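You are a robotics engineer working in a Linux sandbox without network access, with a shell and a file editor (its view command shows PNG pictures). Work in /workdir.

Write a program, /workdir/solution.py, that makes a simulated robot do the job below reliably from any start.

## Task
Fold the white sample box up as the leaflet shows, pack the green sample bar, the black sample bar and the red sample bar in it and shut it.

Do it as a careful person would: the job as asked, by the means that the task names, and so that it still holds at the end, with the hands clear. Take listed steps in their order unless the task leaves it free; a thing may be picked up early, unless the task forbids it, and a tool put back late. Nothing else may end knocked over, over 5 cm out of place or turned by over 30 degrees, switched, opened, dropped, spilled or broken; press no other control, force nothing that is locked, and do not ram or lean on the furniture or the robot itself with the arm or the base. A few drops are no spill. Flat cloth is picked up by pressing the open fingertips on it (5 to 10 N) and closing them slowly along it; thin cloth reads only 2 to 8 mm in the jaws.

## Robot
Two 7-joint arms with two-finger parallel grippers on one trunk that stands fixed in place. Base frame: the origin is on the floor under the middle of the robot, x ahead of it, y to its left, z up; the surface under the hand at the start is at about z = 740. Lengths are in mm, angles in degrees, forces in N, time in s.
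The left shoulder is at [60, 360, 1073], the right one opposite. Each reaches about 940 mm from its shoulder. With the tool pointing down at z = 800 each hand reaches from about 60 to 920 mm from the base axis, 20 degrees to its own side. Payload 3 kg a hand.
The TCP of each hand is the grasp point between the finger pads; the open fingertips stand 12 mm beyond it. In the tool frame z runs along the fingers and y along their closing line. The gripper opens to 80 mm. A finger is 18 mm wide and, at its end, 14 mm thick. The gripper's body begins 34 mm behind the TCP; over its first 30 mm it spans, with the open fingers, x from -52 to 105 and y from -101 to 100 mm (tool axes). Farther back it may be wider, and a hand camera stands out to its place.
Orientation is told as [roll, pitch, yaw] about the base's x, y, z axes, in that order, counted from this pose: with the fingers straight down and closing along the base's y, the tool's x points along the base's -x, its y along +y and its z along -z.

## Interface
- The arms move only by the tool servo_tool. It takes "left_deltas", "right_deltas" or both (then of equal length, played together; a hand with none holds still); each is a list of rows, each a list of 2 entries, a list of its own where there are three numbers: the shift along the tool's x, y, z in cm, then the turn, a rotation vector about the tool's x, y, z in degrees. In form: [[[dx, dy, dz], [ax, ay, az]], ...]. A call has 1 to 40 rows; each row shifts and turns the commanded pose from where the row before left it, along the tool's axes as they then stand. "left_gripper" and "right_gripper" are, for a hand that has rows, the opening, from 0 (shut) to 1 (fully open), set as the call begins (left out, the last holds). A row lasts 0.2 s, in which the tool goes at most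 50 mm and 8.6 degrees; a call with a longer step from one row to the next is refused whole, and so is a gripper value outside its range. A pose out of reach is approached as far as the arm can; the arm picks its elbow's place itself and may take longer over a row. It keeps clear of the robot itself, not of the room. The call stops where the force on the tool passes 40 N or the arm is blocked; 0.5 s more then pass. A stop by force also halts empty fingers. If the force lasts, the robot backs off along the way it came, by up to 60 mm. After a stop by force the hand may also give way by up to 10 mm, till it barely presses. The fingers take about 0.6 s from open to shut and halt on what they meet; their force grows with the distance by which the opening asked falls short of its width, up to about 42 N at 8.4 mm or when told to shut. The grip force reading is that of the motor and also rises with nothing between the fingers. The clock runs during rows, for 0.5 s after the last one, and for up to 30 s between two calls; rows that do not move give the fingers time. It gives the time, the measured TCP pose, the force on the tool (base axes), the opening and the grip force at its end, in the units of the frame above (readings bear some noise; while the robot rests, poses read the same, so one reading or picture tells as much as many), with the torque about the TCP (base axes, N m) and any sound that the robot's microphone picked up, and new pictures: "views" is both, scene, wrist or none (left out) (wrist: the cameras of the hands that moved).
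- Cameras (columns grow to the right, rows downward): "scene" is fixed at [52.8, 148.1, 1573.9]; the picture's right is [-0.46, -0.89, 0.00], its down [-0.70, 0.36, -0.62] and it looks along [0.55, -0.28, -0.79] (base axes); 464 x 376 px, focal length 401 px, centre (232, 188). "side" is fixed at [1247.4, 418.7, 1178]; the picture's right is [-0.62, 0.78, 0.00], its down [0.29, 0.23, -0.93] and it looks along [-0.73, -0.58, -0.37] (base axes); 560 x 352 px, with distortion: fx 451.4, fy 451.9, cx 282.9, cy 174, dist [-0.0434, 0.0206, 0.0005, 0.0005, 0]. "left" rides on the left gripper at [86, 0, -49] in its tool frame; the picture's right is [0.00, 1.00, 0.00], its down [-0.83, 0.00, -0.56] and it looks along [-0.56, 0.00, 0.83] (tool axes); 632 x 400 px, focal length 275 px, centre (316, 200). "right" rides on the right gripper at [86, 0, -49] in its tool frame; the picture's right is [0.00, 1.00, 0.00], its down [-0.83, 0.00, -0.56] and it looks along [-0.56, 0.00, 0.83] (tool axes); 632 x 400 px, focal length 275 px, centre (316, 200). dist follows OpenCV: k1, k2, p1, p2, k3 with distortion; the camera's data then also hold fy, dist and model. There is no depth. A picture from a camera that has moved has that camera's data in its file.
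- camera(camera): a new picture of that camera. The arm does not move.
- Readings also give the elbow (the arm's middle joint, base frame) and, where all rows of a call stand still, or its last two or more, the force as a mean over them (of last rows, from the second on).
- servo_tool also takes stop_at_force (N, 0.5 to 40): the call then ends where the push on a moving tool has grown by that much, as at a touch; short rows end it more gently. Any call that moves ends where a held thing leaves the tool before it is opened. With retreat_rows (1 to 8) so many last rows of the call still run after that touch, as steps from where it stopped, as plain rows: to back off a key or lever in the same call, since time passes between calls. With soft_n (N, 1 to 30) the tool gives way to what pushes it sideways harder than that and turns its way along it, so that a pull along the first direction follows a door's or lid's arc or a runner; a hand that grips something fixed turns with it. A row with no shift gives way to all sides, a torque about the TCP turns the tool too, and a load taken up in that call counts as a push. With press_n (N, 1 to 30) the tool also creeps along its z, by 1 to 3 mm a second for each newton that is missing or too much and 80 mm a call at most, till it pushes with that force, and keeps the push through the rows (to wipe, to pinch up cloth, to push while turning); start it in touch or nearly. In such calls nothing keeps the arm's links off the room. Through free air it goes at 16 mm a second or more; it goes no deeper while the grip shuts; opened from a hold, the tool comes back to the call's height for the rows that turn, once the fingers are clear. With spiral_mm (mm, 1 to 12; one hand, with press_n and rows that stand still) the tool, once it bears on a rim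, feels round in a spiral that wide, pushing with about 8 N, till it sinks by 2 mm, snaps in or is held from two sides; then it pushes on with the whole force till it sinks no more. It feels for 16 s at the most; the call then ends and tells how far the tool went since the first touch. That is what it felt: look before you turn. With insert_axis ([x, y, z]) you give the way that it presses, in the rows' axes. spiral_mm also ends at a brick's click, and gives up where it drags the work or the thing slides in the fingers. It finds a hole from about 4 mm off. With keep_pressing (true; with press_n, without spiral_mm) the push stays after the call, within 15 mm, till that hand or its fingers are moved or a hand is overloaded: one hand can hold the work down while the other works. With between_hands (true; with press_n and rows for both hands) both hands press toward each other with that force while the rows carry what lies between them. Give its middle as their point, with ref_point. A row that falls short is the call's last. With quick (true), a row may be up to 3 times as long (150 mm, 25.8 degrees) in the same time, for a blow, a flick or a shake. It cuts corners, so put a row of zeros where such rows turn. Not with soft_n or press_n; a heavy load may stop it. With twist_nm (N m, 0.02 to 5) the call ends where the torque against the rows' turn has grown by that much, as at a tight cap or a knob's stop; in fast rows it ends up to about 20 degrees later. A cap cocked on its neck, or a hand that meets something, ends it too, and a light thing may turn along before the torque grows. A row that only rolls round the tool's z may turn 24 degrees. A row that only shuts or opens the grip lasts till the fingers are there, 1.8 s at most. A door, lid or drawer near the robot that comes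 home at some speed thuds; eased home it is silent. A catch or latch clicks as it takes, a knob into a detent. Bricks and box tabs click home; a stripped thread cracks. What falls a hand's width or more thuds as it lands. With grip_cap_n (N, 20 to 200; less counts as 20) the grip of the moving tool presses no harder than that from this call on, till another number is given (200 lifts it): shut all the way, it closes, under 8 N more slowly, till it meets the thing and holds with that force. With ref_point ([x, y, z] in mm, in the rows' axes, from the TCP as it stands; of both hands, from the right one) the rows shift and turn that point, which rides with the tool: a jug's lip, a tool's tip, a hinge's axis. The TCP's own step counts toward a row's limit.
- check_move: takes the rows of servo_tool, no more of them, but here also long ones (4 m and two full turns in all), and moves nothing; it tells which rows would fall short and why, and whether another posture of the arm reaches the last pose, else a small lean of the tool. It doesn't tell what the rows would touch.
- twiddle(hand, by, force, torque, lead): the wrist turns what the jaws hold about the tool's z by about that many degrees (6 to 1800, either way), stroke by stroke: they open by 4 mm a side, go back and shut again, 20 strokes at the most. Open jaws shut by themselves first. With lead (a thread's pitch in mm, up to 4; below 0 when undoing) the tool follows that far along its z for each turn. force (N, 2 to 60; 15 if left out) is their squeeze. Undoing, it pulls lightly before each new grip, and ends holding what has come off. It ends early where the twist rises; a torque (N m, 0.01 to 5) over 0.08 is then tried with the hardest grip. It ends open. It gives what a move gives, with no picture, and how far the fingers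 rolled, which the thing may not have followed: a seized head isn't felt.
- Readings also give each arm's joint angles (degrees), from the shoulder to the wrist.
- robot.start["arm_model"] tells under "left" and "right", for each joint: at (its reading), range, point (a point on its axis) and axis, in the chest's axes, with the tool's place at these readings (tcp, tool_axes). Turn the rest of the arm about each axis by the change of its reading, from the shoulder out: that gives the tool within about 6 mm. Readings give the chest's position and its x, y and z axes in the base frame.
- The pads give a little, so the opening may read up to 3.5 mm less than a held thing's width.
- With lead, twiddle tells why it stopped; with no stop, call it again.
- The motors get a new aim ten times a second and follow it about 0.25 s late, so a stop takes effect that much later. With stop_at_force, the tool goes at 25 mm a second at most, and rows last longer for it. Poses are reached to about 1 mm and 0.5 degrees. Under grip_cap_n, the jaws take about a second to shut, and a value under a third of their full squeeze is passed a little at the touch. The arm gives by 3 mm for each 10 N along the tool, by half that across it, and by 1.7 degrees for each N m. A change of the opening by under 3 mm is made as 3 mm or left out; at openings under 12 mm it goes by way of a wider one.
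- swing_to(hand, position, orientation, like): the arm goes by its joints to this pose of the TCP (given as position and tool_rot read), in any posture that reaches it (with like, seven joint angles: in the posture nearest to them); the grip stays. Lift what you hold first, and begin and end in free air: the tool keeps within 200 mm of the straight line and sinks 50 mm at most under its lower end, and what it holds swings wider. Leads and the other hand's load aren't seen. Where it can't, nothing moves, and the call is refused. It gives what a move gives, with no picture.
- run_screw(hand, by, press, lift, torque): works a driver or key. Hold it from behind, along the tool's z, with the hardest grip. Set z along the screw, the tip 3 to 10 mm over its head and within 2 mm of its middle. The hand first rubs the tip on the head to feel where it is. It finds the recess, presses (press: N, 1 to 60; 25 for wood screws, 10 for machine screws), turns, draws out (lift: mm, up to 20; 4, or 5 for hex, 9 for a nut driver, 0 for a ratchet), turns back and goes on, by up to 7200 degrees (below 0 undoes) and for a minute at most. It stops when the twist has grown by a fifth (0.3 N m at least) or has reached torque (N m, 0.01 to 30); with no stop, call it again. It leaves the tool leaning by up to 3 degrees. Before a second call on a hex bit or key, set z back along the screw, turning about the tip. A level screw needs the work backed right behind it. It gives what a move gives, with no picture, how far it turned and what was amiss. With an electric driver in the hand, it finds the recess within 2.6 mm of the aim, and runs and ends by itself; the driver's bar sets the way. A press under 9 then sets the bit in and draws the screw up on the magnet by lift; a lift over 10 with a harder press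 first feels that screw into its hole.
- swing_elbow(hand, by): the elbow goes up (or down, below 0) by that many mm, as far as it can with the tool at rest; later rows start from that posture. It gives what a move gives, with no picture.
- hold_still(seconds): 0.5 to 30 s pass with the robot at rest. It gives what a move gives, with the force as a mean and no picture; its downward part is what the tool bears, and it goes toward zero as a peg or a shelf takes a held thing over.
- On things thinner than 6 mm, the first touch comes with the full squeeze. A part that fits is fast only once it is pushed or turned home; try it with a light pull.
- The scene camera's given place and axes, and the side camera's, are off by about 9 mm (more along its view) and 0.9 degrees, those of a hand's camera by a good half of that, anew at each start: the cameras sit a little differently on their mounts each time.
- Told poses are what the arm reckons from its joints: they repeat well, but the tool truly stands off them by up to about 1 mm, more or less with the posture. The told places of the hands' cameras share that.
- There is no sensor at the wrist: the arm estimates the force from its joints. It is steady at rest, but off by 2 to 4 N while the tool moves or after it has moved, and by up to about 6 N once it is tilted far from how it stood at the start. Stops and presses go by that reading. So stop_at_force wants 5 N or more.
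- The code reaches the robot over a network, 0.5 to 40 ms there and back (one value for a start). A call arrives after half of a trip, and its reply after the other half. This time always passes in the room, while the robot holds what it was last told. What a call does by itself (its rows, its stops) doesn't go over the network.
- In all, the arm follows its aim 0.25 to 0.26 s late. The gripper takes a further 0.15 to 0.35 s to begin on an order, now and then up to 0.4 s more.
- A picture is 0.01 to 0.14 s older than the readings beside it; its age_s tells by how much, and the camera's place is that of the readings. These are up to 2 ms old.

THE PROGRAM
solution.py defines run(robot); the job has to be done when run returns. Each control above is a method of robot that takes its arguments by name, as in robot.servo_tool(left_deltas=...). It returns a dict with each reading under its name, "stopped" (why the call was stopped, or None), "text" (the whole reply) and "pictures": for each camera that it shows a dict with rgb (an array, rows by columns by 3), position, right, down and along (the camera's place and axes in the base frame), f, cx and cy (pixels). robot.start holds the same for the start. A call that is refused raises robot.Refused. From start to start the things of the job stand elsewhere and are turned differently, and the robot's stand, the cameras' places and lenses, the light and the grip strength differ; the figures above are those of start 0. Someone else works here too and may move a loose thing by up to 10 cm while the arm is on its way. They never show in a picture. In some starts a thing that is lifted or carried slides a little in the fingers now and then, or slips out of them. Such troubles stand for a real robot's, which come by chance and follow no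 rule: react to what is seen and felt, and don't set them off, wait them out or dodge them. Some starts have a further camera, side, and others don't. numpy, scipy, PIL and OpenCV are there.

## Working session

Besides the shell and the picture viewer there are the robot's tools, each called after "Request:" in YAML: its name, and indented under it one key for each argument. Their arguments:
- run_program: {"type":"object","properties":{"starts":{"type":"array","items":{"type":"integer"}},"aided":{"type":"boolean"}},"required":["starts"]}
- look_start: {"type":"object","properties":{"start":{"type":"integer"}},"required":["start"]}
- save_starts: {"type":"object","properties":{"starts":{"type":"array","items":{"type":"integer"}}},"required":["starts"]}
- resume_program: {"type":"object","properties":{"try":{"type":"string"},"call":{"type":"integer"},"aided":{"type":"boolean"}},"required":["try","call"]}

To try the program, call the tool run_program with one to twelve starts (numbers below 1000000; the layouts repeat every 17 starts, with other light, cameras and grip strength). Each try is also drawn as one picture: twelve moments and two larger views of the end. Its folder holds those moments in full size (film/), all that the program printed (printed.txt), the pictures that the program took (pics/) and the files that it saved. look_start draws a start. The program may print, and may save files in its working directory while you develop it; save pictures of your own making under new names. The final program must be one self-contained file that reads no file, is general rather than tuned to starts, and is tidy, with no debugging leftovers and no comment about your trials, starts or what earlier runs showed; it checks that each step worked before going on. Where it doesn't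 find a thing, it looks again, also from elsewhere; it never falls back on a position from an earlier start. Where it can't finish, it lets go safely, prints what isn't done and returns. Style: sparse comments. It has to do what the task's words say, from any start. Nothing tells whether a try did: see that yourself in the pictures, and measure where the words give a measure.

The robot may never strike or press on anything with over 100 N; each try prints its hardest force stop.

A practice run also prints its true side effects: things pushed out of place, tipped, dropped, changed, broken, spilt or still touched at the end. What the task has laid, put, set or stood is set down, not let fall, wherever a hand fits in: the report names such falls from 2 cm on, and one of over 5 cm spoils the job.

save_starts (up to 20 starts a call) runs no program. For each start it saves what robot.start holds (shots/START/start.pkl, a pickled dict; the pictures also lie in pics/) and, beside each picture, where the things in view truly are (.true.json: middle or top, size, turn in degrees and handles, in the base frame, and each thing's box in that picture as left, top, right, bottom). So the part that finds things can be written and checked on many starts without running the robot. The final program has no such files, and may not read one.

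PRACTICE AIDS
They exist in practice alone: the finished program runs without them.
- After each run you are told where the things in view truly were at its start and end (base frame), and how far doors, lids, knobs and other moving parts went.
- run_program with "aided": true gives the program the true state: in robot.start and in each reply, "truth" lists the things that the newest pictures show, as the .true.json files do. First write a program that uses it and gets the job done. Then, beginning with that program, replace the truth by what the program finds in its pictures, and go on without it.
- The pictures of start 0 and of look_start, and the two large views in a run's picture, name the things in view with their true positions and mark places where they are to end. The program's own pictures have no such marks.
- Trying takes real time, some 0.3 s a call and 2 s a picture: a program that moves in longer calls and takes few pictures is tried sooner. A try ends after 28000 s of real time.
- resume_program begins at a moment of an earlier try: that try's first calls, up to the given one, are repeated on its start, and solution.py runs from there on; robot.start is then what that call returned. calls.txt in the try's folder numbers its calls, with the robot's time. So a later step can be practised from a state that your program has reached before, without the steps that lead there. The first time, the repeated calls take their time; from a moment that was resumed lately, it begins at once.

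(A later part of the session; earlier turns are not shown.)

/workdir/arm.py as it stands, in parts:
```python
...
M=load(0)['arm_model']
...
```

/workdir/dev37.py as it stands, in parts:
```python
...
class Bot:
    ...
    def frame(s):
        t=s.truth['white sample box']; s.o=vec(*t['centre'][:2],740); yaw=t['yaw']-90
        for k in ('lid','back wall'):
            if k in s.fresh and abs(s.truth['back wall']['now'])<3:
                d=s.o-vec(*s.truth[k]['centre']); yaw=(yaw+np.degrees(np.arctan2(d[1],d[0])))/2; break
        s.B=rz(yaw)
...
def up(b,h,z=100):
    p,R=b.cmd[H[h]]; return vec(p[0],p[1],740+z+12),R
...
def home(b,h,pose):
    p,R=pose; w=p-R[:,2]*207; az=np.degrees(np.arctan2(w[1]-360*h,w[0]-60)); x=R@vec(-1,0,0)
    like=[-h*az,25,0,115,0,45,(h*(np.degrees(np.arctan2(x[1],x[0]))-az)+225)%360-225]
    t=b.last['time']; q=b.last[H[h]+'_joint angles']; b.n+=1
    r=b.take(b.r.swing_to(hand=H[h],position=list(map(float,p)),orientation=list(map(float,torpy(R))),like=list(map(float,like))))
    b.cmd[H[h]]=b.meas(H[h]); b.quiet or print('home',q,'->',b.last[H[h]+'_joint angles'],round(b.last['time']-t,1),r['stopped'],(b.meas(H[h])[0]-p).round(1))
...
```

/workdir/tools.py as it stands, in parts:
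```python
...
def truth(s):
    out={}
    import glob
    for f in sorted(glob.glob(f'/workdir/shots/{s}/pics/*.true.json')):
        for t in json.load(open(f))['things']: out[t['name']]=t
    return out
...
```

```bash
cd /workdir && for r in 014 016 019; do echo "== $r"; cut -c1-150 runs/${r}_start0/printed.txt | sed 's/R\[[^]]*\] F\[[^]]*\]//; s/\[[0-9. ,-]*\] [0-9.]* 0 //' | tail -26; done; echo == 37;  cut -c1-170 runs/037_start0/printed.txt | sed 's/[a-z]*\(be\|fe\)=[0-9]* //g; s/\(iw\|wt\|fw\)=[0-9]* *//g' | tail -32
```

```text
== 014
48 ear L[149.4  18.4   4.8] F[-4  4 13] g0  g8
      fw=-1 lbe=78 ls=76 rbe=79 rs=76
59 ear L[37.5 74.8 29.8] F[-3 -1  0] g6  g0
      lbe=78 ls=76 rbe=79 rfe=82 rs=76
70 ear L[-202.2   20.3    4.3] F[-3  3 17] g0  g6
      lbe=78 lfe=81 ls=76 rbe=79 rfe=82 rs=76
MARK c call 74
77 hold L[196.2  15.2  89.6] F[-2  1 -1] g0  g0
79 push L[176.1  18.2   1.5] F[16  2 -1] g0  g0
80 lift L[169.1  17.9  29.1] F[9 4 3] g0  g0
      fw=10 iw=9 lbe=78 lfe=81 ls=76 rbe=79 rfe=82 rs=76 wt=10
82 lift L[146.   17.2  54.3] F[ 4  5 -1] g0  g0
      fw=14 iw=14 lbe=78 lfe=81 ls=76 rbe=79 rfe=82 rs=76 wt=42
84 lift L[113.   16.5  69.8] F[4 4 1] g0  g0
      fw=33 iw=12 lbe=78 lfe=81 ls=76 rbe=79 rfe=82 rs=76 wt=60
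86  L[116.4  15.2  67.8] F[2 1 1] g38  g0
      fw=43 iw=11 lbe=78 lfe=81 ls=76 rbe=79 rfe=82 rs=76 wt=69
88 (65, 70, 15) L[94.8 15.  61.8] F[4 3 2] g38  g0
      fw=60 iw=9 lbe=78 lfe=81 ls=76 rbe=79 rfe=82 rs=76 wt=70
90 (50, 66, 22) L[77.8 14.9 54.4] F[2 2 2] g38  g0
      fw=74 iw=9 lbe=78 lfe=91 ls=76 rbe=79 rfe=90 rs=76 wt=68
92 (38, 59, 25) L[66.  15.  48.2] F[0 4 8] g38  g0
      fw=85 iw=9 lbe=78 lfe=106 ls=78 rbe=79 rfe=106 rs=78 wt=68
94 (31, 54, 25) L[58.7 15.  43.5] F[-1  1  7] g38  g0
      fw=93 iw=9 lbe=78 lfe=118 ls=82 rbe=79 rfe=118 rs=82 wt=69
MARK d call 95
== 016
97 off L[58.9 15.1 47.9] F[1 3 4] g44  g0
      fw=90 iw=7 lbe=78 ls=80 rbe=79 rfe=100 rs=82 wt=60
103 (78.5, 18, 0, 26)4.1 L[63.3 14.7 18.8] F[-1  1  2] g24  g0
      fw=89 iw=54 lbe=78 ls=90 rbe=78 rfe=90 rs=90 wt=98
105 (78.5, 8, 0, 26)2.4 L[63.6 15.  10.5] F[0 2 6] g27  g0
      fw=89 iw=56 lbe=78 ls=90 rbe=78 rfe=90 rs=90 wt=98
MARK e call 106
107 (78.5, 8, 0, 22)20.1 L[65.5 14.9  9.2] F[0 2 5] g20  g0
      fw=90 iw=80 lbe=78 ls=89 rbe=78 rfe=90 rs=89 wt=82
109 (78.5, 8, 6, 19)22.1 L[67.5 15.5  9.3] F[1 1 3] g14  g0
      fw=89 iw=97 lbe=78 ls=88 rbe=78 rfe=90 rs=88 wt=74
111 (78.5, 8, 12, 16)42.3 L[68.3 14.8  9.8] F[0 2 0] g13  g0
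      [504.0, -27.0, 749.0] 89.0 6 bw=-1 fw=89 iw=102 lbe=78 ls=88 rbe=78 rfe=90 rs=88 wt=72
113 (78.5, 8, 0, 11)25.6 L[71.  14.7  9.1] F[0 3 5] g9  g0
      fw=90 iw=108 lbe=78 ls=88 rbe=78 rfe=90 rs=88 wt=72
      fw=90 iw=108 lbe=78 ls=88 rbe=78 rfe=90 rs=88 wt=70
MARK f call 116
== 019
   ! 133 heard: click, click
133 (62, 42, 0, 0)30.2 w0.0 L[60.5 15.  45.8] F[-4  3  8] g0  g0
      fw=89 iw=98 lbe=78 ls=89 rbe=78 rfe=90 rs=89 wt=81
135 (62, 35, 0, 0)30.5 w0.0 L[61.5 14.7 44.4] F[-6  4 18] g0  g0
      [507.0, -29.0, 743.0] 89.0 1 bw=-1 fw=89 iw=97 lbe=78 ls=89 rbe=78 rfe=90 rs=89 wt=82
137 (62, 60, 0, 0)30.4 w0.0 L[59.2 15.1 59.3] F[0 2 0] g0  g0
      fw=89 iw=97 lbe=78 ls=89 rbe=78 rfe=90 rs=89 wt=82
140 (73.5, 10, 0, 30)0.1 w30.0 L[70.4 14.6 10. ] F[-1  0  0] g30  g0
      fw=89 iw=97 lbe=78 ls=89 rbe=78 rfe=90 rs=89 wt=82
142 (73.5, 10, 0, 0)41.9 w9.2 L[71.1 14.8  9.8] F[-1  0 -1] g9  g0
      fw=90 iw=98 lbe=78 ls=89 rbe=78 rfe=90 rs=89 wt=83
144 (73.5, 8, -8, 0)42.0 w10.1 L[72.  15.3 11.2] F[2 2 7] g10  g0
      [505.0, -28.0, 742.0] 89.0 1 fw=91 iw=97 lbe=78 ls=89 rbe=78 rfe=90 rs=89 wt=84
146 (73.5, 6, -15, 0)41.8 w12.6 L[71.2 14.1  8.9] F[1 1 6] g13  g0
      fw=91 iw=96 lbe=78 ls=89 rbe=78 rfe=90 rs=89 wt=85
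148 (73.5, 10, -15, 30)0.0 w29.4 L[71.9 15.2 10.4] F[1 1 3] g29  g0
      fw=89 iw=96 lbe=78 ls=89 rbe=78 rfe=90 rs=89 wt=84
150 (73.5, 10, 0, 30)0.1 w29.6 L[71.1 15.1  9.6] F[0 2 0] g30  g0
      fw=89 iw=96 lbe=78 ls=89 rbe=78 rfe=90 rs=89 wt=84
152 (73.5, 10, 0, 0)41.7 w9.4 L[71.1 15.2  9.5] F[0 1 0] g9  g0
      fw=90 iw=96 lbe=78 ls=89 rbe=78 rfe=90 rs=89 wt=84
154 (73.5, 6, -10, 0)42.1 w10.7 L[71.6 15.   8.9] F[0 1 7] g11  g0
      fw=91 iw=96 lbe=78 ls=89 rbe=78 rfe=90 rs=89 wt=85
156 (73.5, 10, -10, 30)0.0 w29.8 L[71.4 15.1  9.4] F[-1  0 -1] g30  g0
      fw=89 iw=95 lbe=78 ls=89 rbe=78 rfe=90 rs=89 wt=84
MARK g call 157
== 37
[ 286.7 -152.     9. ] -4.0
MARK o call 335
337 to [ 29.   0. 104. 105.   7.  38.   0.] L[-209.9  107.3   71.2] F[1 3 1] g0 e-14 R[-209.8 -109.    72. ] F[-1 -1  0] g0 e32
      [546.0, -5.0, 741.0] 89.0 0 bw=39 llw=49 ls=89 lf=94 rlw=48 rs=89 
339 to [ 60.   3. 104. 105.   7.  35.   0.] L[-146.7  107.2  127.6] F[-1  2  0] g0 e-17 R[-146.9 -109.   128.1] F[-2 -1  0] g0 e16
      [545.0, -5.0, 741.0] 90.0 0 bw=62 llw=49 ls=89 lid=2 lf=94 rlw=49 rs=89 
341 to [ 90.  10. 104. 106.   7.  30.   0.] L[-58.6 107.9 140. ] F[-3  1  1] g0 e-5 R[ -58.5 -108.9  140.4] F[-3 -4  0] g0 e26
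      [552.0, -6.0, 741.0] 90.0 0 bw=91 llw=49 ls=89 lid=9 lf=94 rlw=49 rs=89 
343 to [ 90.  10.  96. 106.   7.  30.   0.] L[-57.  102.5 139.9] F[ 0 10  0] g0 e-4 R[ -57.6 -104.4  140.5] F[ -3 -10  -1] g0 e26
      [553.0, -6.0, 741.0] 90.0 0 bw=90 llw=70 ls=89 lid=8 lf=94 rlw=74 rs=89 
345 to [ 90.   10.   88.5 106.    7.   30.    0. ] L[-56.3  99.6 140. ] F[ 0 19  1] g0 e-4 R[ -56.9 -101.1  140.5] F[ -3 -18  -1] g0 e26
      [555.0, -6.0, 741.0] 89.0 0 bw=91 llw=84 ls=89 lid=8 lf=94 rlw=85 rs=89 
347 to [ 90.   35.   88.5 107.    7.   30.   22. ] L[-16.4  99.5 125.3] F[ 1 18  4] g0 e9 R[ -16.3 -101.1  125.7] F[ -1 -17   3] g0 e43
      [557.0, -6.0, 741.0] 89.0 0 bw=89 llw=85 ls=89 lid=35 lf=94 rlw=85 rs=89 
349 to [ 90.   50.   88.5 107.    7.   30.   30. ] L[  2.3  99.6 105.8] F[ 2 19  2] g0 e14 R[   2.  -100.9  106.1] F[ -2 -17   2] g0 e48
      [556.0, -6.0, 741.0] 89.0 0 bw=88 llw=86 ls=89 lid=53 lf=94 rlw=86 rs=89 
351 to [ 90.   70.   88.5 107.    7.   30.   30. ] L[19.1 99.4 72.5] F[ 1 18  2] g0 e15 R[  18.8 -101.2   72.4] F[  0 -15   1] g0 e51
      [556.0, -6.0, 741.0] 89.0 0 llw=87 ls=89 lid=73 lf=94 rlw=87 rs=89 
MARK p call 352
353 to [ 90.  70. 110. 107.   7.  30.  30.] L[ 16.8 114.2  72.2] F[0 1 0] g0 e15 R[  16.  -115.    72.3] F[-1 -1  0] g0 e51
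      [555.0, -6.0, 741.0] 89.0 0 llw=87 ls=89 lid=73 lf=94 rlw=87 rs=89 
      [555.0, -6.0, 741.0] 89.0 0 llw=87 ls=89 lid=73 lf=94 rlw=87 rs=89 
      [555.0, -6.0, 741.0] 89.0 0 bw=88 llw=87 lid=73 lf=94 rlw=87 rs=89 
361 to [ 90.  80. 116.  10.   0.] L[38.  -0.6 72.6] F[-4  2 12] g0 e-5 R[  77.2 -219.1  200.8] F[-2 -1 -1] g0 e34
      [555.0, -6.0, 741.0] 89.0 0 bw=91 llw=87 ls=89 lid=75 lf=95 rlw=87 rs=89 
363 to [ 90.  90. 118.   5.   0.] L[41.9 -0.6 48.2] F[-3  1  3] g0 e2 R[  77.4 -219.2  200.6] F[-2  0  0] g0 e34
      [557.0, -7.0, 741.0] 89.0 0 bw=91 llw=87 ls=89 lid=89 lf=94 rlw=87 rs=89 
(np.float64(10.5), np.float64(9.7))
      [557.0, -7.0, 741.0] 89.0 0 bw=91 llw=87 ls=89 lid=92 lf=94 rlw=87 rs=89 
      [558.0, -7.0, 741.0] 89.0 0 bw=91 llw=87 ls=89 lid=92 lf=94 rlw=87 rs=89 
      [558.0, -7.0, 741.0] 89.0 0 bw=91 llw=87 ls=89 lid=92 lf=94 rlw=87 rs=89 
      [558.0, -7.0, 741.0] 89.0 0 bw=91 llw=87 ls=89 lid=92 lf=94 rlw=87 rs=89 
```

```bash
cd /workdir && cut -c1-150 runs/018_start0/printed.txt | sed 's/R\[[^]]*\] F\[[^]]*\]//; s/\(lbe\|lfe\|rbe\|rfe\|ls\|rs\)=[0-9]* *//g' | grep -v '^$' | tail -16; python -c "
from tools import *
import arm
print(arm.M['left']['range'],arm.M['right']['range'])
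for s in range(17):
    t=truth(s); b=t['white sample box']; l=t.get('sample box leaflet',{})
    print(s,b['centre'][:2],b['yaw']-90,l.get('centre'),l.get('yaw'),[(t[k+' sample bar']['centre'][:2],t[k+' sample bar']['yaw']) if k+' sample bar' in t else None for k in ('green','black','red')])
" | sed 's/\.0//g'; ls v | head -50 | tr '\n' ' '
```

```text
121 (73.5, 4, 0, 0)41.9 w9.2 L[71.8 14.7 11.3] F[-4  4 13] g9  g0
{}
      [506.0, -28.0, 742.0] 89.0 0 fw=90 iw=109 wt=71
123 (73.5, 4, -6, 0)41.7 w9.9 L[72.8 14.7 11. ] F[ 0  2 14] g10  g0
{}
      [506.0, -28.0, 741.0] 89.0 0 fw=91 iw=104 wt=76
125 (73.5, 0, -6, 0)42.2 w9.9 L[73.  14.6 10.9] F[-1  3 20] g10  g0
{}
      [506.0, -28.0, 741.0] 89.0 0 fw=91 iw=104 wt=77
127 (73.5, 4, 0, 0)42.2 w9.2 L[72.1 14.4 10.6] F[-3  3 12] g9  g0
{}
      [506.0, -28.0, 742.0] 89.0 0 fw=90 iw=104 wt=76
129 (73.5, 10, 0, 40)0.1 w40.3 L[71.3 15.3  9.2] F[-1  1  0] g40  g0
{}
      [507.0, -28.0, 742.0] 89.0 0 fw=90 iw=103 wt=76
MARK g call 130
[[-164, 164], [-99, 99], [-164, 164], [6, 174], [-164, 164], [-33, 179], [-209, 119]] [[-164, 164], [-99, 99], [-164, 164], [6, 174], [-164, 164], [-33, 179], [-209, 119]]
0 [585, -111] -9 [538, -405, 873] -177 [([807, 24], -118), ([825, -121], -166), ([829, -229], -4)]
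1 [611, -184] -1 [564, -428, 873] 173 [([806, -3], 75), ([852, -123], -3), ([846, -342], 179)]
2 [540, -101] -7 [523, -491, 873] 172 [([797, -16], 24), ([808, -171], 154), ([790, -282], 138)]
3 [585, -228] -35 [499, -542, 873] 178 [([790, -53], -70), ([812, -158], 30), ([776, -380], 96)]
4 [609, -185] 36 [623, -567, 873] -176 [([834, -71], -156), ([893, -207], 179), ([830, -381], 98)]
5 [585, -51] 20 [540, -414, 873] 173 [([780, 52], -121), ([825, -107], -32), ([835, -339], 161)]
6 [590, -40] 35 [572, -399, 873] -174 [([863, 33], -101), ([887, -113], 163), ([850, -226], -13)]
7 [616, -84] -13 [622, -346, 873] -173 [([857, 57], 177), ([883, -52], 169), ([895, -209], -14)]
8 [569, -18] 9 [564, -351, 873] -169 [([831, 69], 25), ([819, -60], -30), ([818, -175], 96)]
9 [578, -132] 11 [544, -394, 873] -172 [([801, 40], 77), ([830, -33], 86), ([820, -295], 172)]
10 [576, -70] 17 [578, -411, 873] -164 [([777, 25], -160), ([774, -197], 165), ([851, -73], -3)]
11 [624, -11] -10 [573, -371, 873] -170 [([858, 65], 93), ([825, -67], -180), ([863, -210], -128)]
12 [559, -104] -1 [519, -410, 873] 178 [([775, -4], 137), ([821, -178], -106), ([827, -312], 0)]
13 [619, -136] -27 [573, -401, 873] 180 [([881, 57], 37), ([887, -56], 161), ([831, -214], 140)]
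14 [582, -88] 15 [618, -511, 873] -177 [([807, -18], -31), ([840, -198], 17), ([763, -323], 41)]
15 [530, -104] -35 [639, -397, 873] 180 [([810, 39], 118), ([827, -74], 168), ([796, -228], -15)]
16 [564, -153] -16 [617, -417, 873] 179 [([813, 100], -174), ([791, -93], -171), ([770, -251], -24)]
a.png b.png c.png 
```

```bash
mkdir -p /workdir/src && cd /workdir/src && cat > a_base.py <<'EOF'
"""Folds the white sample box, packs the three sample bars in it and shuts it.

Hands are +1 (left) and -1 (right). The box frame stands on the table under the middle of the
base, with u toward the front wall, v to the left and z up. Lengths are in mm, angles in degrees.
"""
import cv2
import numpy as np
from scipy.optimize import least_squares
from scipy.spatial.transform import Rotation

HANDS = {1: 'left', -1: 'right'}
TABLE = 740.0
REACH = 780
DOWN = np.diag([-1.0, 1.0, -1.0])
UP = np.array([0.0, 0.0, 1.0])
TIP = (0, 0, 12)

CARD = 3.0
BASE_U, BASE_V, WALL = 76.5, 96.5, 43.5
LID, LID_V, WING, FLAP = 142.5, 92.0, 35.5, 36.0
BAR = np.array([85.0, 40.0, 18.0])
SLOTS = {'green': 41, 'black': -41, 'red': 0}


class Blocked(Exception):
    """A move did not go as planned; the step is tried again after a new look."""


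class Stuck(Exception):
    """The job cannot be finished."""


def vec(*values):
    return np.array(values, float)


def cs(angle):
    return np.cos(np.radians(angle)), np.sin(np.radians(angle))


def rx(angle):
    c, s = cs(angle)
    return np.array([[1, 0, 0], [0, c, -s], [0, s, c]])


def ry(angle):
    c, s = cs(angle)
    return np.array([[c, 0, s], [0, 1, 0], [-s, 0, c]])


def rz(angle):
    c, s = cs(angle)
    return np.array([[c, -s, 0], [s, c, 0], [0, 0, 1]])


def about(rotvec):
    return Rotation.from_rotvec(rotvec, degrees=True).as_matrix()


def rotvec_of(matrix):
    return Rotation.from_matrix(matrix).as_rotvec(degrees=True)


def bearing(d):
    return np.degrees(np.arctan2(d[1], d[0]))


def wrap(angle, period=360):
    return (angle + period / 2) % period - period / 2


def sideways(h, lean=0):
    """Fingers closing along u, the camera on the hand's own side, leaning out to that side."""
    return rx(-h * lean) @ rz(-90 * h)


def shoulder(h):
    return vec(60, 360 * h)


class Frame:
    def __init__(self, x=0.0, y=0.0, yaw=0.0, z=0.0):
        self.xy, self.yaw, self.z = vec(x, y), yaw, z
        self.origin, self.axes = vec(x, y, TABLE + z), rz(yaw)

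    def world(self, points):
        return self.origin + np.asarray(points, float) @ self.axes.T

    def local(self, points):
        return (np.asarray(points, float) - self.origin) @ self.axes

    def pose(self, point, turn=np.eye(3), at=TIP):
        """The TCP pose that puts the tool's point `at` on `point`, turned from straight down."""
        axes = self.axes @ turn @ DOWN
        return self.world(point) - axes @ vec(*at), axes

    def toward(self, other, t):
        return Frame(*(self.xy + (other.xy - self.xy) * t), self.yaw + wrap(other.yaw - self.yaw) * t)


ROOM = Frame()


def shifted(pose, by):
    return pose[0] + by, pose[1]


class Arms:
    """Turns poses into servo rows and keeps track of where each hand has been sent."""

    def __init__(self, robot):
        self.robot = robot
        self.reading = robot.start
        self.clicks = 0
        self.sync()

    def take(self, reply):
        self.reading = reply
        self.clicks += sum(line.count('click') for line in reply['text'].splitlines() if 'heard' in line)

    def read(self, h, what):
        return np.array(self.reading[f'{HANDS[h]}_{what}'], float)

    def pose(self, h):
        turn = Rotation.from_euler('xyz', self.read(h, 'tool_rot'), degrees=True)
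        return self.read(h, 'position'), turn.as_matrix() @ DOWN

    def tip(self, h):
        position, axes = self.pose(h)
        return position + axes @ TIP

    def sync(self):
        self.aim = {h: self.pose(h) for h in HANDS}

    @staticmethod
    def yaw_and_lean(h, axes):
        """Splits an orientation into a yaw within the wrist's range and the lean left over."""
        _, _, z, w = Rotation.from_matrix(axes @ DOWN).as_quat()
        yaw = wrap(2 * bearing((w, z)) + 65 * h) - 65 * h
        return yaw, rotvec_of(axes @ DOWN @ rz(-yaw))

    def between(self, h, a, b, t):
        (yaw_a, lean_a), (yaw_b, lean_b) = self.yaw_and_lean(h, a[1]), self.yaw_and_lean(h, b[1])
        turn = about(lean_a + (lean_b - lean_a) * t) @ rz(yaw_a + (yaw_b - yaw_a) * t)
        return a[0] + (b[0] - a[0]) * t, turn @ DOWN

    def rows_needed(self, h, a, b, step):
        (yaw_a, lean_a), (yaw_b, lean_b) = self.yaw_and_lean(h, a[1]), self.yaw_and_lean(h, b[1])
        turn = abs(yaw_b - yaw_a) + np.linalg.norm(lean_b - lean_a)
        return int(np.ceil(max(np.linalg.norm(b[0] - a[0]) / step, turn / 8, 0.5)))

    def move(self, ways, step=40, grip=None, rest=0, guard=None, feel=None):
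        """Takes each hand through its poses, in step with the other.

        A push of more than `guard` newtons raises Blocked; one of `feel` ends the move and
        returns True.
        """
        paths = {h: [self.aim[h]] for h in ways}
        for i in range(max(map(len, ways.values()))):
            legs = {h: (paths[h][-1], way[min(i, len(way) - 1)]) for h, way in ways.items()}
            n = max(self.rows_needed(h, *leg, step) for h, leg in legs.items())
            for h, leg in legs.items():
                paths[h] += [self.between(h, *leg, (k + 1) / n) for k in range(n)]
        for path in paths.values():
            path += path[-1:] * rest
        for i in range(0, len(path) - 1, 40):
            if self.servo({h: p[i:i + 41] for h, p in paths.items()}, grip, guard or feel):
                if feel and 'left the tool' not in self.reading['stopped']:
                    return True
                raise Blocked(self.reading['stopped'])
        return False

    def servo(self, paths, grip, limit):
        order = {'stop_at_force': limit} if limit else {}
        for h, path in paths.items():
            order[f'{HANDS[h]}_deltas'] = [[((q - p) @ a / 10).tolist(), rotvec_of(a.T @ b).tolist()]
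                                           for (p, a), (q, b) in zip(path, path[1:])]
            if grip is not None:
                order[f'{HANDS[h]}_gripper'] = grip / 80
        self.take(self.robot.servo_tool(**order))
        self.aim.update({h: path[-1] for h, path in paths.items()})
        if self.reading['stopped']:
            self.sync()
            return True
        if 'out of reach' in self.reading['text']:
            self.sync()
            raise Blocked('out of reach')
        return False

    def go(self, h, *poses, **how):
        return self.move({h: poses}, **how)

    def grip(self, h, width, rest=4):
        self.go(h, self.aim[h], grip=width, rest=rest)
        return float(self.read(h, 'grip_width'))

    def wait(self, seconds):
        self.take(self.robot.hold_still(seconds=seconds))

    def lean(self, directions, force, first, limit):
        """Advances each hand till it pushes with `force`. Returns how far they went, or None."""
        start = {h: (self.aim[h], self.read(h, 'ft_force')) for h in directions}
        gone = dict.fromkeys(directions, float(first))
        while max(gone.values()) <= limit:
            self.move({h: [shifted(start[h][0], d * gone[h])] for h, d in directions.items()}, step=5, rest=2)
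            push = {h: (start[h][1] - self.read(h, 'ft_force')) @ d for h, d in directions.items()}
            weak = [h for h in directions if push[h] < force - 2.5]
            if not weak:
                return max(gone.values())
            for h in weak:
                gone[h] += 2.5 if push[h] < 4 else np.clip((force - push[h]) / 3, 1, 4)
        return None

    def raised(self, h, height):
        position, axes = self.aim[h]
        return shifted((position, axes), UP * max(0, TABLE + height - (position + axes @ TIP)[2]))

    def straighten(self, h):
        """Brings an arm whose elbow has wandered back to the posture with the elbow up."""
        position, axes = self.pose(h)
        heading = bearing((position - axes[:, 2] * 207)[:2] - shoulder(h))
        like = [-h * heading, 25, 0, 115, 0, 45, h * (self.yaw_and_lean(h, axes)[0] - heading)]
        if np.abs(self.read(h, 'joint angles') - like)[[0, 2, 4]].max() > 15:
            try:
                self.take(self.robot.swing_to(hand=HANDS[h], position=position.tolist(), like=list(map(float, like)),
                                              orientation=self.read(h, 'tool_rot').tolist()))
            except self.robot.Refused:
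                self.take(self.robot.swing_elbow(hand=HANDS[h], by=250))
EOF
cat > c_job.py <<'EOF'


def on_lid(back, lid, r, depth=0.0):
    """(u, z) of the point r along the lid and `depth` inside it, at these two hinge angles."""
    (c0, s0), (c1, s1) = cs(back), cs(back + lid)
    return -BASE_U - WALL * c0 - r * c1 + depth * s1, CARD / 2 + WALL * s0 + r * s1 + depth * c1


def ramp(*keys, n=6):
    """Rows of values running evenly from each key to the next."""
    keys = np.array(keys, float)
    return [a + (b - a) * (k + 1) / n for a, b in zip(keys, keys[1:]) for k in range(n)]


def gap_to(points, frame, half):
    """Distance of points on the table from a rectangle; below 0 inside it."""
    d = np.abs((points - frame.xy) @ frame.axes[:2, :2]) - half
    return np.linalg.norm(np.maximum(d, 0), axis=-1) + np.minimum(d.max(-1), 0)


def outline(frame, half):
    ring = [(a, b) for a in np.linspace(-1, 1, 7) for b in np.linspace(-1, 1, 7) if 1 in (abs(a), abs(b))]
    return frame.xy + (np.array(ring) * half) @ frame.axes[:2, :2].T


class Job:
    def __init__(self, robot):
        self.arms = Arms(robot)
        self.eyes = Eyes(robot)
        self.box = None
        self.angle = dict.fromkeys(HINGES, 0.0)
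        self.bars = {}
        self.left_edge = self.near_edge = None
        self.pictures = []
        self.locked = False

    # Looking

    def view(self, frame, u, v, z, yaw=90):
        """Pictures from both hands, held side by side over the frame."""
        arms = self.arms
        arms.move({h: [arms.raised(h, 110), frame.pose((u, v * h, z), rz(-yaw * h))] for h in HANDS}, rest=1)
        for h in HANDS:
            arms.straighten(h)
        arms.sync()
        return [self.eyes.picture(h, arms.pose(h)) for h in HANDS]

    def overview(self, x=520):
        return self.view(Frame(x, -90), 0, 205, 380)

    def survey(self):
        self.arms.move({h: [self.arms.raised(h, 380)] for h in HANDS}, grip=0)
        for x in (520, 580, 460):
            pictures = self.overview(x)
            self.box = self.eyes.find_box(pictures, self.angle)
            if self.box is None:
                continue
            over = Frame(520, self.box.xy[1])
            pictures += self.view(over, 120, 150, 330, 180) + self.view(over, -120, 150, 330, 0)
            self.box = self.eyes.calibrate(pictures, self.box)
            self.left_edge, self.near_edge = self.eyes.table_edges(pictures)
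            if self.box is not None and self.left_edge is not None:
                self.note_bars(pictures[:2])
                return
        raise Stuck('the flat box was not found')

    def look(self):
        """Finds the box and reads its hinge angles."""
        for attempt in range(4):
            u, z = ((-50, 280), (-20, 380))[attempt % 2]
            self.pictures = self.view(Frame(*self.box.xy), u, 135, z) if attempt < 2 else self.overview(440 + 40 * attempt)
            found = self.eyes.read_box(self.pictures, self.box, self.angle, self.bars.values())
            if found:
                self.box, self.angle = found
                return
        raise Stuck('the box is lost from sight')

    def note_bars(self, pictures):
        for name in SLOTS:
            bar = self.eyes.find_bar(pictures, name)
            if bar is not None:
                self.bars[name] = bar

    # Steps

    def work(self):
        self.survey()
        self.look()
        for s in HANDS:
            self.step('folding up a side', lambda: self.angle['side', s] > 62, lambda: self.fold_side(s), self.first_place)
        for f in (-1, 1):
            for s in HANDS:
                self.step('turning in an ear', lambda: self.angle['ear', s, f] > 62, lambda: self.fold_ear(s, f),
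                          self.first_place)
        self.step('rolling over the front wall', lambda: self.angle['top'] + self.angle['inner'] > 150, self.fold_front,
                  self.first_place)
        self.step('locking the tabs', lambda: self.locked, self.lock_tabs)
        for s in HANDS:
            self.step('creasing a back ear', lambda: self.angle['ear', s, -1] > 85, lambda: self.tuck_ear(s), self.lid_place)
        self.step('folding up the flap', lambda: self.angle['flap'] > 85, self.fold_flap, self.lid_place)
        for s in HANDS:
            self.step('folding up a wing', lambda: self.angle['wing', s] > 38, lambda: self.fold_wing(s), self.lid_place)
        self.step('raising the back wall', lambda: self.angle['back'] > 28, self.raise_back, self.last_place)
        for name in SLOTS:
            self.step(f'packing the {name} bar', lambda: self.packed(name), lambda: self.pack(name), self.last_place, 10)
        self.step('shutting the lid', self.is_shut, self.shut, self.last_place, 6)

    def step(self, name, done, act, place=None, tries=4):
        """Repeats an action, with the box at its place, till a look shows that it has worked."""
        self.doing, self.attempt, moves = name, 0, 0
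        while not done():
            if self.attempt == tries or moves == 8:
                raise Stuck('it did not work after several tries')
            try:
                if place and self.astray(place()):
                    moves += 1
                    (self.shift if self.locked else self.drag)(place())
                else:
                    self.attempt += 1
                    act()
            except (Blocked, self.arms.robot.Refused) as why:
                print(f'{name}: {why}')
                self.let_go()
            self.look()

    def let_go(self):
        arms = self.arms
        for h in HANDS:
            try:
                width = float(arms.read(h, 'grip_width'))
                if width > 2:
                    arms.grip(h, min(width + 10, 80))
                if arms.tip(h)[2] < TABLE + 200:
                    arms.go(h, shifted(arms.aim[h], -50 * arms.aim[h][1][:, 2]), step=10)
                    arms.go(h, arms.raised(h, 200), step=25)
            except (Blocked, arms.robot.Refused):
                arms.sync()

    # Where the box is worked on: at the table's left edge, far from the leaflet and short of the bars

    def place(self, x, room):
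        nearest = min((outline(bar, BAR[:2] / 2)[:, 0].min() for bar in self.bars.values()
                       if gap_to(bar.xy, self.box, (BASE_U, BASE_V)) > 0), default=np.inf)
        return Frame(np.clip(nearest - room, x - 40, x), self.left_edge - 106)

    def first_place(self):
        return self.place(500, 210)

    def lid_place(self):
        # The flap's edge must lie well on the table or well beyond it, for a finger to catch it.
        length = BASE_U + WALL + LID + FLAP
        on, off = self.near_edge + length + 36, self.near_edge + length - 18
        return self.place(max(on, 575) if on < 600 else min(off, 575), 115)

    def last_place(self):
        return Frame(545, self.left_edge - 106)

    def astray(self, place):
        return np.linalg.norm(self.box.xy - place.xy) > 11 or abs(self.box.yaw) > 3.5

    def slide_box(self, place, poses):
        """Moves the hands that hold the box as one with it; `poses` gives them for a box frame."""
        n = int(max(np.linalg.norm(place.xy - self.box.xy) / 12, abs(wrap(place.yaw - self.box.yaw)) / 2.5)) + 1
        rows = [poses(self.box.toward(place, (k + 1) / n)) for k in range(n)]
        self.arms.move({h: [row[h] for row in rows] for h in rows[0]}, rest=2)
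        self.box = place

    def drag(self, place):
        arms, spots = self.arms, {1: (30, 40), -1: (-190, -25)}

        def poses(box, z):
            return {h: box.pose((*spots[h], z), sideways(h, 10)) for h in HANDS}

        arms.move({h: [pose] for h, pose in poses(self.box, 70).items()}, grip=0)
        arms.move({h: [pose] for h, pose in poses(self.box, 9).items()}, guard=12)
        if arms.lean(dict.fromkeys(HANDS, -UP), 10, 7, 16) is None:
            raise Blocked('no card under the fingers')
        held = {h: (self.box.local(p), self.box.axes.T @ axes) for h, (p, axes) in arms.aim.items()}
        self.slide_box(place, lambda box: {h: (box.world(p), box.axes @ axes) for h, (p, axes) in held.items()})

    def pinch_front(self, h, v=0, lean=0):
        def pose(box, z=18):
            return box.pose((BASE_U - 3.2, v, z), sideways(h, lean))

        self.arms.go(h, pose(self.box, 100), pose(self.box, 58), grip=34, step=30)
        self.arms.go(h, pose(self.box), guard=12)
        if not 5 < self.arms.grip(h, 0, 5) < 16:
            raise Blocked('the front wall is not between the fingers')
        return pose

    def unpinch(self, h, pose):
        self.arms.grip(h, 34, 3)
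        self.arms.go(h, pose(self.box, 110), grip=34, step=25)

    def shift(self, place):
        h = 1 if self.box.xy[1] > 0 else -1
        pose = self.pinch_front(h)
        self.slide_box(place, lambda box: {h: [pose(box)][0]})
        self.unpinch(h, pose)

    # Folding

    def hold_down(self, h, u, v, turn, force, other):
        """Pins the card with shut fingers while the other hand waits at the pose `other`."""
        arms = self.arms
        z = CARD - min((turn @ DOWN @ vec(x, y, 0))[2] for x in (-7, 7) for y in (-13, 13))
        arms.move({h: [self.box.pose((u, v + 25 * h, 105), turn)], -h: [other]}, grip=0)
        arms.go(h, self.box.pose((u, v, 60), turn), self.box.pose((u, v, z + 5), turn), guard=14)
        if arms.lean({h: -UP}, force + 2 * min(self.attempt - 1, 2), 10, 26) is None:
            raise Blocked('no card under the fingers')

    def lift_edge(self, h, hinge, heading, length, turn, angle, holder):
        """Catches a panel's free edge with the outside of the shut fingers.

        Returns a function that gives the hand's pose for the panel's angle.
        """
        arms, out = self.arms, rz(heading)[:, 0]

        def pose(a, r, lift=0):
            c, s = cs(a)
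            return self.box.pose(vec(*hinge, CARD / 2) + out * (r * c + 14) + UP * (r * s - 2 * max(c, 0) + lift), turn)

        def beside(lift):
            return shifted(pose(angle, length - 10, lift), self.box.axes @ out * (10 * cs(angle)[0] + 6))

        self.hold_down(-h, *holder, beside(95))
        arms.go(h, beside(45))
        arms.go(h, beside(3), guard=12)
        arms.go(h, beside(0))
        gone = arms.lean({h: -self.box.axes @ out}, 12 + 2 * min(self.attempt, 4), 7, 24 if angle < 15 else 16)
        if gone is None and angle < 15:
            raise Blocked('the edge was missed')
        first = length + 6 - gone if angle < 15 else length - 10
        return lambda a: pose(a, np.interp(a, (25, 60), (first, length - 10)))

    def start_angle(self, part):
        return self.angle[part] if self.angle[part] > 6 else 0

    def fold_over(self, h, part, hinge, length, holder, top, hold):
        angle = self.start_angle(part)
        pose = self.lift_edge(h, hinge, 90 * h, length, np.eye(3), angle, holder)
        self.arms.go(h, *[pose(a) for a in np.linspace(angle, top, int((top - angle) / 5) + 2)[1:]], rest=2)
        if hold:
            self.arms.wait(hold)
        away = shifted(pose(0.45 * top), self.box.axes @ vec(0, 22 * h, 8))
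        self.arms.go(h, *[pose(a) for a in np.linspace(top, 0.55 * top, 6)], away, shifted(away, 70 * UP))
        self.angle[part] = 0.56 * top

    def fold_side(self, s):
        # Card springs back to under 0.6 of its deepest fold, so creases are overbent and held.
        self.fold_over(s, ('side', s), (35, s * (BASE_V - 0.5)), WALL, (-35, -s * 35, sideways(-s, 12), 22), 136, 5)

    def lid_holder(self, h, u, v, yaw, roll, lean):
        return u, -h * v, rz(-h * yaw) @ ry(-roll) @ sideways(h, lean), 22

    def fold_wing(self, s):
        # The wings are left springy: their rubbing on the sides is what keeps the lid shut.
        self.fold_over(s, ('wing', s), (-205, s * LID_V), WING, self.lid_holder(-s, -167, -43, 38, -12, 19),
                       92 + 6 * self.attempt, 0)

    def fold_flap(self):
        arms, angle, top = self.arms, self.start_angle('flap'), 172
        hinge, out, r = vec(-BASE_U - WALL - LID, 15, CARD / 2), vec(-1, 0, 0), FLAP - 10

        def spun(t):
            c, s = cs(t)
            return self.box.pose(hinge + out * (2 + 14 * c + 8 * s) + UP * (r - 4), ry(-t / 9) @ rz(t - 90))

        def over(a):
            c, s = cs(a)
            return self.box.pose(hinge + (r - 2) * (out * c + UP * s) + 9 * (out * s - UP * c), ry(-10), (0, 0, 3))

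        pose = self.lift_edge(1, hinge[:2], 180, FLAP, rz(-90), angle, self.lid_holder(-1, -170, -42, 47, 13, 21))
        arms.go(1, *[pose(a) for a in np.linspace(angle, 85, 18)[1:]], *[spun(t) for t in range(0, 91, 15)],
                *[over(a) for a in np.linspace(95, top, 16)], rest=2)
        arms.wait(5)
        arms.go(1, *[over(a) for a in np.linspace(top, 90, 7)], shifted(over(90), 80 * UP))
        self.angle['flap'] = 0.58 * top

    def fold_ear(self, s, f):
        """Turns an ear in with the fingers loosely astride it; f is 1 at the front, -1 at the back."""
        arms, side, start = self.arms, self.angle['side', s], self.start_angle(('ear', s, f))

        def pose(a, z=27, wall=86):
            lean, (c, n), d = rx(-s * (90 - wall)), cs(a), 39 + 2 * f
            point = vec(f * 74, s * BASE_V, CARD / 2) + lean @ vec(f * c * d, -s * n * d, z)
            return self.box.pose(point, lean @ rz(-s * f * a - (0 if f > 0 else 180 * s)))

        holder = (-200, -s * 20, sideways(-s, 8)) if f > 0 else (150, -s * 20, rz(s * 20) @ sideways(-s, 12))
        self.hold_down(-s, *holder, 12, pose(start, 110))
        arms.go(s, pose(start, 55, side), grip=26, rest=2)
        arms.go(s, pose(start, 27, side), guard=12)
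        arms.go(s, pose(start), grip=6, rest=4)
        arms.go(s, *[pose(a) for a in np.arange(start + 5, 146, 5)], guard=15)
        arms.wait(5)
        arms.go(s, *[pose(a) for a in range(138, 80, -7)], pose(85, 90), grip=14)
        self.angle['ear', s, f] = 80

    def tuck_ear(self, s):
        """Overbends a back ear till it rests square and no longer stands in the back wall's way."""
        def pose(a, z=40, back=0):
            c, n = cs(a)
            return self.box.pose((-74 - 34 * c - 1.5 * n - back, s * (BASE_V - 34 * n + 1.5 * c - 9), z),
                                 sideways(s, 13), (0, 14 * s, -4))

        arms, start, top = self.arms, min(self.angle['ear', s, -1], 80), 155 + 3 * self.attempt
        arms.go(s, self.box.pose((-140, 130 * s, 150), sideways(s, 13)), grip=0)
        held = self.pinch_front(-s, -55 * s, 20)
        arms.go(s, pose(start, 105, 8), pose(start, 70, 8), step=25)
        arms.go(s, pose(start, 40, 8), guard=12)
        arms.go(s, *[pose(a) for a in np.linspace(start, top, 14)], rest=2)
        arms.wait(4)
        arms.go(s, *[pose(a) for a in np.linspace(top, 85, 7)], pose(85, 40, 4), pose(85, 115, 4))
        self.unpinch(-s, held)
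        self.angle['ear', s, -1] = 91

    def at_front(self, u, z, tilt=0, y=0):
        """Left hand astride the front wall; y picks the point across the fingertips."""
        return self.box.pose((u, 15, z), ry(tilt) @ sideways(1), (0, y, 12))

    def fold_front(self):
        arms, at = self.arms, self.at_front
        holder = rz(-42) @ ry(-12) @ sideways(-1, 17)
        self.lift_edge(1, (BASE_U, 15), 0, 91.5, sideways(1), 0, (-42, -13, holder, 22))
        lift = [(cs(a), 82 - max(0, a - 25) * 0.2) for a in np.arange(2, 72, 2.5)]
        arms.go(1, *[at(BASE_U + r * c, CARD / 2 + r * s - 2 * c, 0, -14) for (c, s), r in lift])

        # The leading finger carries the inner wall over till the trailing one meets the front wall.
        arms.go(1, at(86, 70, 5, -33), grip=38, rest=3)
        arms.go(1, *[at(*key, -33) for key in ((65, 70, 15), (50, 66, 22), (38, 59, 25), (31, 54, 25))], guard=25)
        arms.go(1, at(79, 35, 35, 22), grip=44, rest=3, guard=25)
        arms.go(-1, self.box.pose((-50, -20, 25), holder), self.box.pose((-100, -120, 110), holder))
        for z, tilt, width in ((35, 25, 40), (33, 15, 36), (31, 5, 33), (27, 0, 28), (18, 0, 26), (8, 0, 26)):
            arms.go(1, at(78.5, z, tilt, width / 2), grip=width, rest=3, guard=25)
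        for tilt, width, grip in ((0, 22, 16), (6, 19, 10), (6, 15, 6), (0, 11, 4)):
            arms.go(1, at(78.5, 8, tilt, width / 2), grip=grip, rest=6, guard=25)
        self.angle.update(front=90, top=72, inner=106)
        self.angle.update({('side', s): 88 for s in HANDS}, **{})
        self.angle.update({('ear', s, 1): 90 for s in HANDS})
        self.seat_tabs()

    def lock_tabs(self):
        self.arms.go(1, self.at_front(73.5, 100), self.at_front(73.5, 58), grip=40, step=30)
        self.arms.go(1, self.at_front(73.5, 12), guard=15)
        self.seat_tabs()

    def seat_tabs(self):
        """Rocks the squeezed double wall till the tabs enter their slots, then presses it home."""
        arms, at = self.arms, self.at_front
        arms.go(1, at(73.5, 12), grip=30, rest=2)
        arms.grip(1, 0, 6)
        arms.go(1, at(73.5, 6), at(73.5, 5, -8 - 3 * min(self.attempt - 1, 2)), at(73.5, 5), step=2, rest=2)
        arms.go(1, at(73.5, 10), grip=34, rest=3)
        arms.go(1, at(73.5, 60), grip=34, step=25)
        arms.go(1, at(62, 54), grip=0, rest=3)
        arms.lean({1: -UP}, 15 + 3 * self.attempt, 8, 24)
        arms.go(1, at(62, 110))
        self.locked = arms.clicks >= 2
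        self.angle.update(top=82, inner=97)

    # The lid

    def on_wing(self, s, back, lid, v, depth, lean, tilt=0):
        """Shut fingers with the inner edge of their tips at v, `depth` inside the lid's plane."""
        u, z = on_lid(back, lid, 108, depth)
        return self.box.pose((u, s * v, z), ry(tilt) @ sideways(s, lean), (-9, 0, 12))

    def behind_wing(self, s, back, lid, v, lean, out=0):
        """Fingertips against the outside of a wing that flares from the lid."""
        c, n = cs(min(self.angle['wing', s], 62))
        depth = ((v - LID_V) * n - CARD / 2) / c - 14 * cs(back + lid)[1]
        return self.on_wing(s, back, lid, v + out, depth, lean)

    def raise_back(self):
        arms, start = self.arms, max(self.angle['back'] - 8, 0)
        entry = self.behind_wing(1, start, 0, 106, 40, 35)
        arms.go(1, shifted(entry, 130 * UP), grip=0)
        held = self.pinch_front(-1, -55, 20)
        arms.go(1, entry, step=25)
        keys = (start, 0, 106, 40), (start + 20, 0, 103, 40), (60, 3, 102, 38), (92, 12, 102, 35)
        arms.go(1, *[self.behind_wing(1, *key) for key in [keys[0]] + ramp(*keys, n=8)], step=10, rest=2)
        arms.wait(5)
        away = self.behind_wing(1, 35, 0, 102, 38, 45)
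        arms.go(1, *[self.behind_wing(1, *key) for key in ramp(keys[-1], (35, 0, 102, 38), n=10)], away,
                shifted(away, 130 * UP))
        self.unpinch(-1, held)
        self.angle['back'] = 48

    def is_shut(self):
        return self.angle['back'] > 82 and self.angle['lid'] > 85

    def shut(self):
        if self.angle['back'] < 78 or self.angle['lid'] < 60:
            self.lower_lid()
        else:
            self.press_lid()

    def lower_lid(self):
        """Takes the lid by its wings, squeezes them square and leads them in between the sides."""
        arms, back, lid = self.arms, self.angle['back'] - 8, self.angle['lid']
        entry = {s: self.behind_wing(s, back, lid, 104, 38, 38) for s in HANDS}
        arms.move({s: [shifted(entry[s], 90 * UP), entry[s]] for s in HANDS}, grip=0, step=25)
        keys = (back, lid, 104, 38), (90, 10, 107, 30)
        arms.move({s: [self.behind_wing(s, *key) for key in [keys[0]] + ramp(*keys, n=16)] for s in HANDS}, step=10)
        arms.move({s: [self.on_wing(s, 90, 10, 94, 2, 30)] for s in HANDS}, step=3)
        squeeze = arms.lean({s: self.box.axes @ vec(0, -s, 0) for s in HANDS}, 8, 2, 12)
        if squeeze is None:
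            raise Blocked('the lid is not between the fingers')
        keys = ramp((10, 0), (35, 22), (55, 30), (76, 30))
        arms.move({s: [self.on_wing(s, 90, a, 94 - squeeze, 2, 30, tilt) for a, tilt in keys] for s in HANDS}, rest=2)
        away = {s: self.on_wing(s, 90, 76, 118, 2, 30, 30) for s in HANDS}
        arms.move({s: [away[s]] for s in HANDS}, step=5)
        arms.move({s: [shifted(away[s], 110 * UP)] for s in HANDS}, step=25)
        self.angle.update(back=90, lid=76)
        self.angle.update({('wing', s): 88 for s in HANDS})

    def press_lid(self):
        arms, h = self.arms, 1 if self.box.xy[1] > 0 else -1
        u, z = on_lid(self.angle['back'], self.angle['lid'], 115, -CARD)
        arms.go(h, self.box.pose((u, 0, z + 70), rz(0)), self.box.pose((u, 0, z + 12), rz(0)), grip=0, step=30)
        arms.go(h, self.box.pose((42, 0, 39), rz(0)), feel=12)
        arms.wait(2)
        arms.go(h, arms.raised(h, 70), step=8)
        self.angle['lid'] = 90

    # The bars

    def in_box(self, bar):
        corners = (outline(bar, BAR[:2] / 2) - self.box.xy) @ self.box.axes[:2, :2]
        return bar.z < 9 and bool((np.abs(corners) < (60, 84)).all())

    def packed(self, name):
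        self.note_bars(self.pictures)
        bar = self.bars.get(name)
        if bar is None or not self.in_box(bar):
            return False
        v = self.box.local(bar.origin)[1]
        return SLOTS[name] == 0 or (v / SLOTS[name] > 0.88 and abs(wrap(bar.yaw - self.box.yaw, 180)) < 12)

    def room_for(self, name, bar):
        """The least gap between the open fingers round a bar and the other bars and the walls."""
        tips, shanks = outline(bar, (10, 42)), outline(bar, (11, 50))
        gaps = [gap_to(tips, other, BAR[:2] / 2).min() for key, other in self.bars.items() if key != name]
        walls = gap_to(shanks, self.box, (BASE_U, BASE_V))
        return min(gaps + [-walls.max() - 3 if gap_to(bar.xy, self.box, (BASE_U, BASE_V)) < 0 else walls.min() - 8])

    def nearer_hand(self, xy):
        h = min(HANDS, key=lambda h: np.linalg.norm(xy - shoulder(h)))
        return h, np.linalg.norm(xy - shoulder(h))

    def pack(self, name):
        if name not in self.bars:
            self.note_bars(self.overview(640))
            if name not in self.bars:
                raise Blocked('the bar is not to be seen')
        bar = self.bars[name]
        h, distance = self.nearer_hand(bar.xy)
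        outer = [self.box.local(self.bars[key].origin)[1] for key in SLOTS if SLOTS[key] and key in self.bars]
        if SLOTS[name] == 0 and min(map(abs, outer)) < 56:
            self.spread(h, np.mean(outer))
        elif distance > REACH or self.room_for(name, bar) < 2:
            self.slide_bar(h, name)
        else:
            self.carry_bar(h, name)

    def stand_by(self, h):
        return Frame(*self.box.xy).pose((-30, 250 * h, 330), sideways(h))

    def hover(self, h, name, pose):
        """Moves over a bar and looks again, as it may have been moved."""
        arms, before = self.arms, self.bars.pop(name)
        arms.move({h: [arms.raised(h, 200), shifted(pose, 70 * UP), pose], -h: [self.stand_by(-h)]}, rest=1)
        bar = self.eyes.find_bar([self.eyes.picture(h, arms.pose(h))], name, before)
        if bar is None:
            raise Blocked('the bar is no longer there')
        self.bars[name] = bar
        if np.linalg.norm(bar.xy - before.xy) > 12 or abs(wrap(bar.yaw - before.yaw, 180)) > 12:
            raise Blocked('the bar has moved')
        return bar

    def slide_bar(self, h, name):
        """Draws a bar to a spot where it can be gripped, with a fingertip on its top."""
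        arms, bar = self.arms, self.bars[name]

        def pose(xy, z):
            d = xy - shoulder(h)
            tilt = np.clip((np.linalg.norm(d) - 755) / 2.8, 0, 42)
            return ROOM.pose((*xy, z + 9), rz(bearing(d)) @ ry(-tilt) @ rz(-180 * h), (0, 0, 3))

        arms.grip(h, 0, 0)
        bar = self.hover(h, name, pose(bar.xy + (shoulder(h) - bar.xy) * 0.03, 120))
        goal, top = self.free_spot(name, bar), bar.z + BAR[2]
        start = bar.xy + 4 * (goal - bar.xy) / np.linalg.norm(goal - bar.xy)
        arms.go(h, pose(start, top + 30), pose(start, top + 8), step=25)
        if not arms.go(h, pose(start, top - 8), step=2, feel=6):
            raise Blocked('no bar under the finger')
        z = (arms.aim[h][0] + arms.aim[h][1][:, 2] * 3)[2] - TABLE - 9 - 2
        n = int(np.linalg.norm(goal - bar.xy) / 8) + 2
        arms.go(h, *[pose(start + (goal - bar.xy) * t, z) for t in np.linspace(0, 1, n)], rest=1)
        del self.bars[name]

    def free_spot(self, name, bar):
        """The nearest spot within reach that has room for the fingers and a clear way to it."""
        others = [other for key, other in self.bars.items() if key != name]
        steps = [vec(x, y) for x in range(-200, 31, 10) for y in range(-100, 101, 10) if x or y]
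        best, least = None, np.inf
        for by in steps:
            there = Frame(*(bar.xy + by), bar.yaw)
            if self.nearer_hand(there.xy)[1] > REACH - 18:
                continue
            way = np.vstack([outline(bar, BAR[:2] / 2) + by * t for t in np.linspace(0.2, 1, 5)])
            rub = sum(max(0, 4 - gap_to(way, other, BAR[:2] / 2).min()) for other in others)
            cost = np.linalg.norm(by) + 10 * rub + 30 * max(0, 8 - self.room_for(name, there))
            if cost < least:
                best, least = there.xy, cost
        if best is None:
            raise Stuck('the bar is out of reach')
        return best

    def spread(self, h, v):
        """Pushes the two outer bars apart by opening the fingers between them."""
        def pose(v, z):
            return self.box.pose((-3, v, z), rz(-180 * h))

        arms = self.arms
        arms.move({h: [shifted(pose(v, 200), self.box.axes @ vec(60, 0, 0)), pose(v, 30)], -h: [self.stand_by(-h)]}, grip=0)
        arms.go(h, pose(v, 8), guard=10)
        arms.go(h, pose(0, 8), step=4)
        arms.grip(h, 52, 5)
        arms.go(h, pose(0, 70), shifted(pose(0, 200), self.box.axes @ vec(60, 0, 0)), grip=44, step=25)

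    def carry_bar(self, h, name):
        arms = self.arms

        def over(bar, z):
            yaw = -h * (20 + (-h * bar.yaw - 20) % 180)
            return ROOM.pose((*bar.xy, bar.z + z), rz(yaw))

        def slot(z):
            return self.box.pose((-3, SLOTS[name], z), rz(-180 * h))

        arms.grip(h, 54, 0)
        bar = self.hover(h, name, over(self.bars[name], 110))
        arms.go(h, over(bar, 55))
        arms.go(h, over(bar, 6), guard=12)
        if not 34 < arms.grip(h, 0, 5) < 44:
            raise Blocked('the bar is not between the fingers')
        del self.bars[name]
        try:
            arms.go(h, over(bar, 60 - bar.z), slot(60), slot(32), step=25)
            arms.go(h, slot(5), feel=7)
            if arms.tip(h)[2] > TABLE + 20:
                raise Blocked('something lies in the bar\'s place')
        except Blocked:
            if 34 < arms.read(h, 'grip_width') < 44 and arms.grip(h, 0) > 34:
                arms.go(h, arms.raised(h, 62), over(bar, 62 - bar.z), over(bar, 25), step=20)
                arms.go(h, over(bar, 2), feel=7)
            raise
        arms.grip(h, 47)
        arms.go(h, slot(70), shifted(slot(200), self.box.axes @ vec(60, 0, 0)), grip=47, step=25)


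def run(robot):
    job = Job(robot)
    job.doing = 'finding the box'
    try:
        job.work()
        print('The box is folded, packed and shut.')
    except (Stuck, Blocked, robot.Refused) as why:
        job.let_go()
        print(f'Not done: {job.doing} and what follows it ({why}).')
EOF
cat > b_stub.py <<'EOF'

HINGES=[('side',1),('side',-1)]+[('ear',s,f) for s in (1,-1) for f in (1,-1)]+['front','top','inner','back','lid','flap',('wing',1),('wing',-1)]
class Eyes:
    def __init__(s,robot): s.robot=robot
EOF
```

```text
(no output)
```

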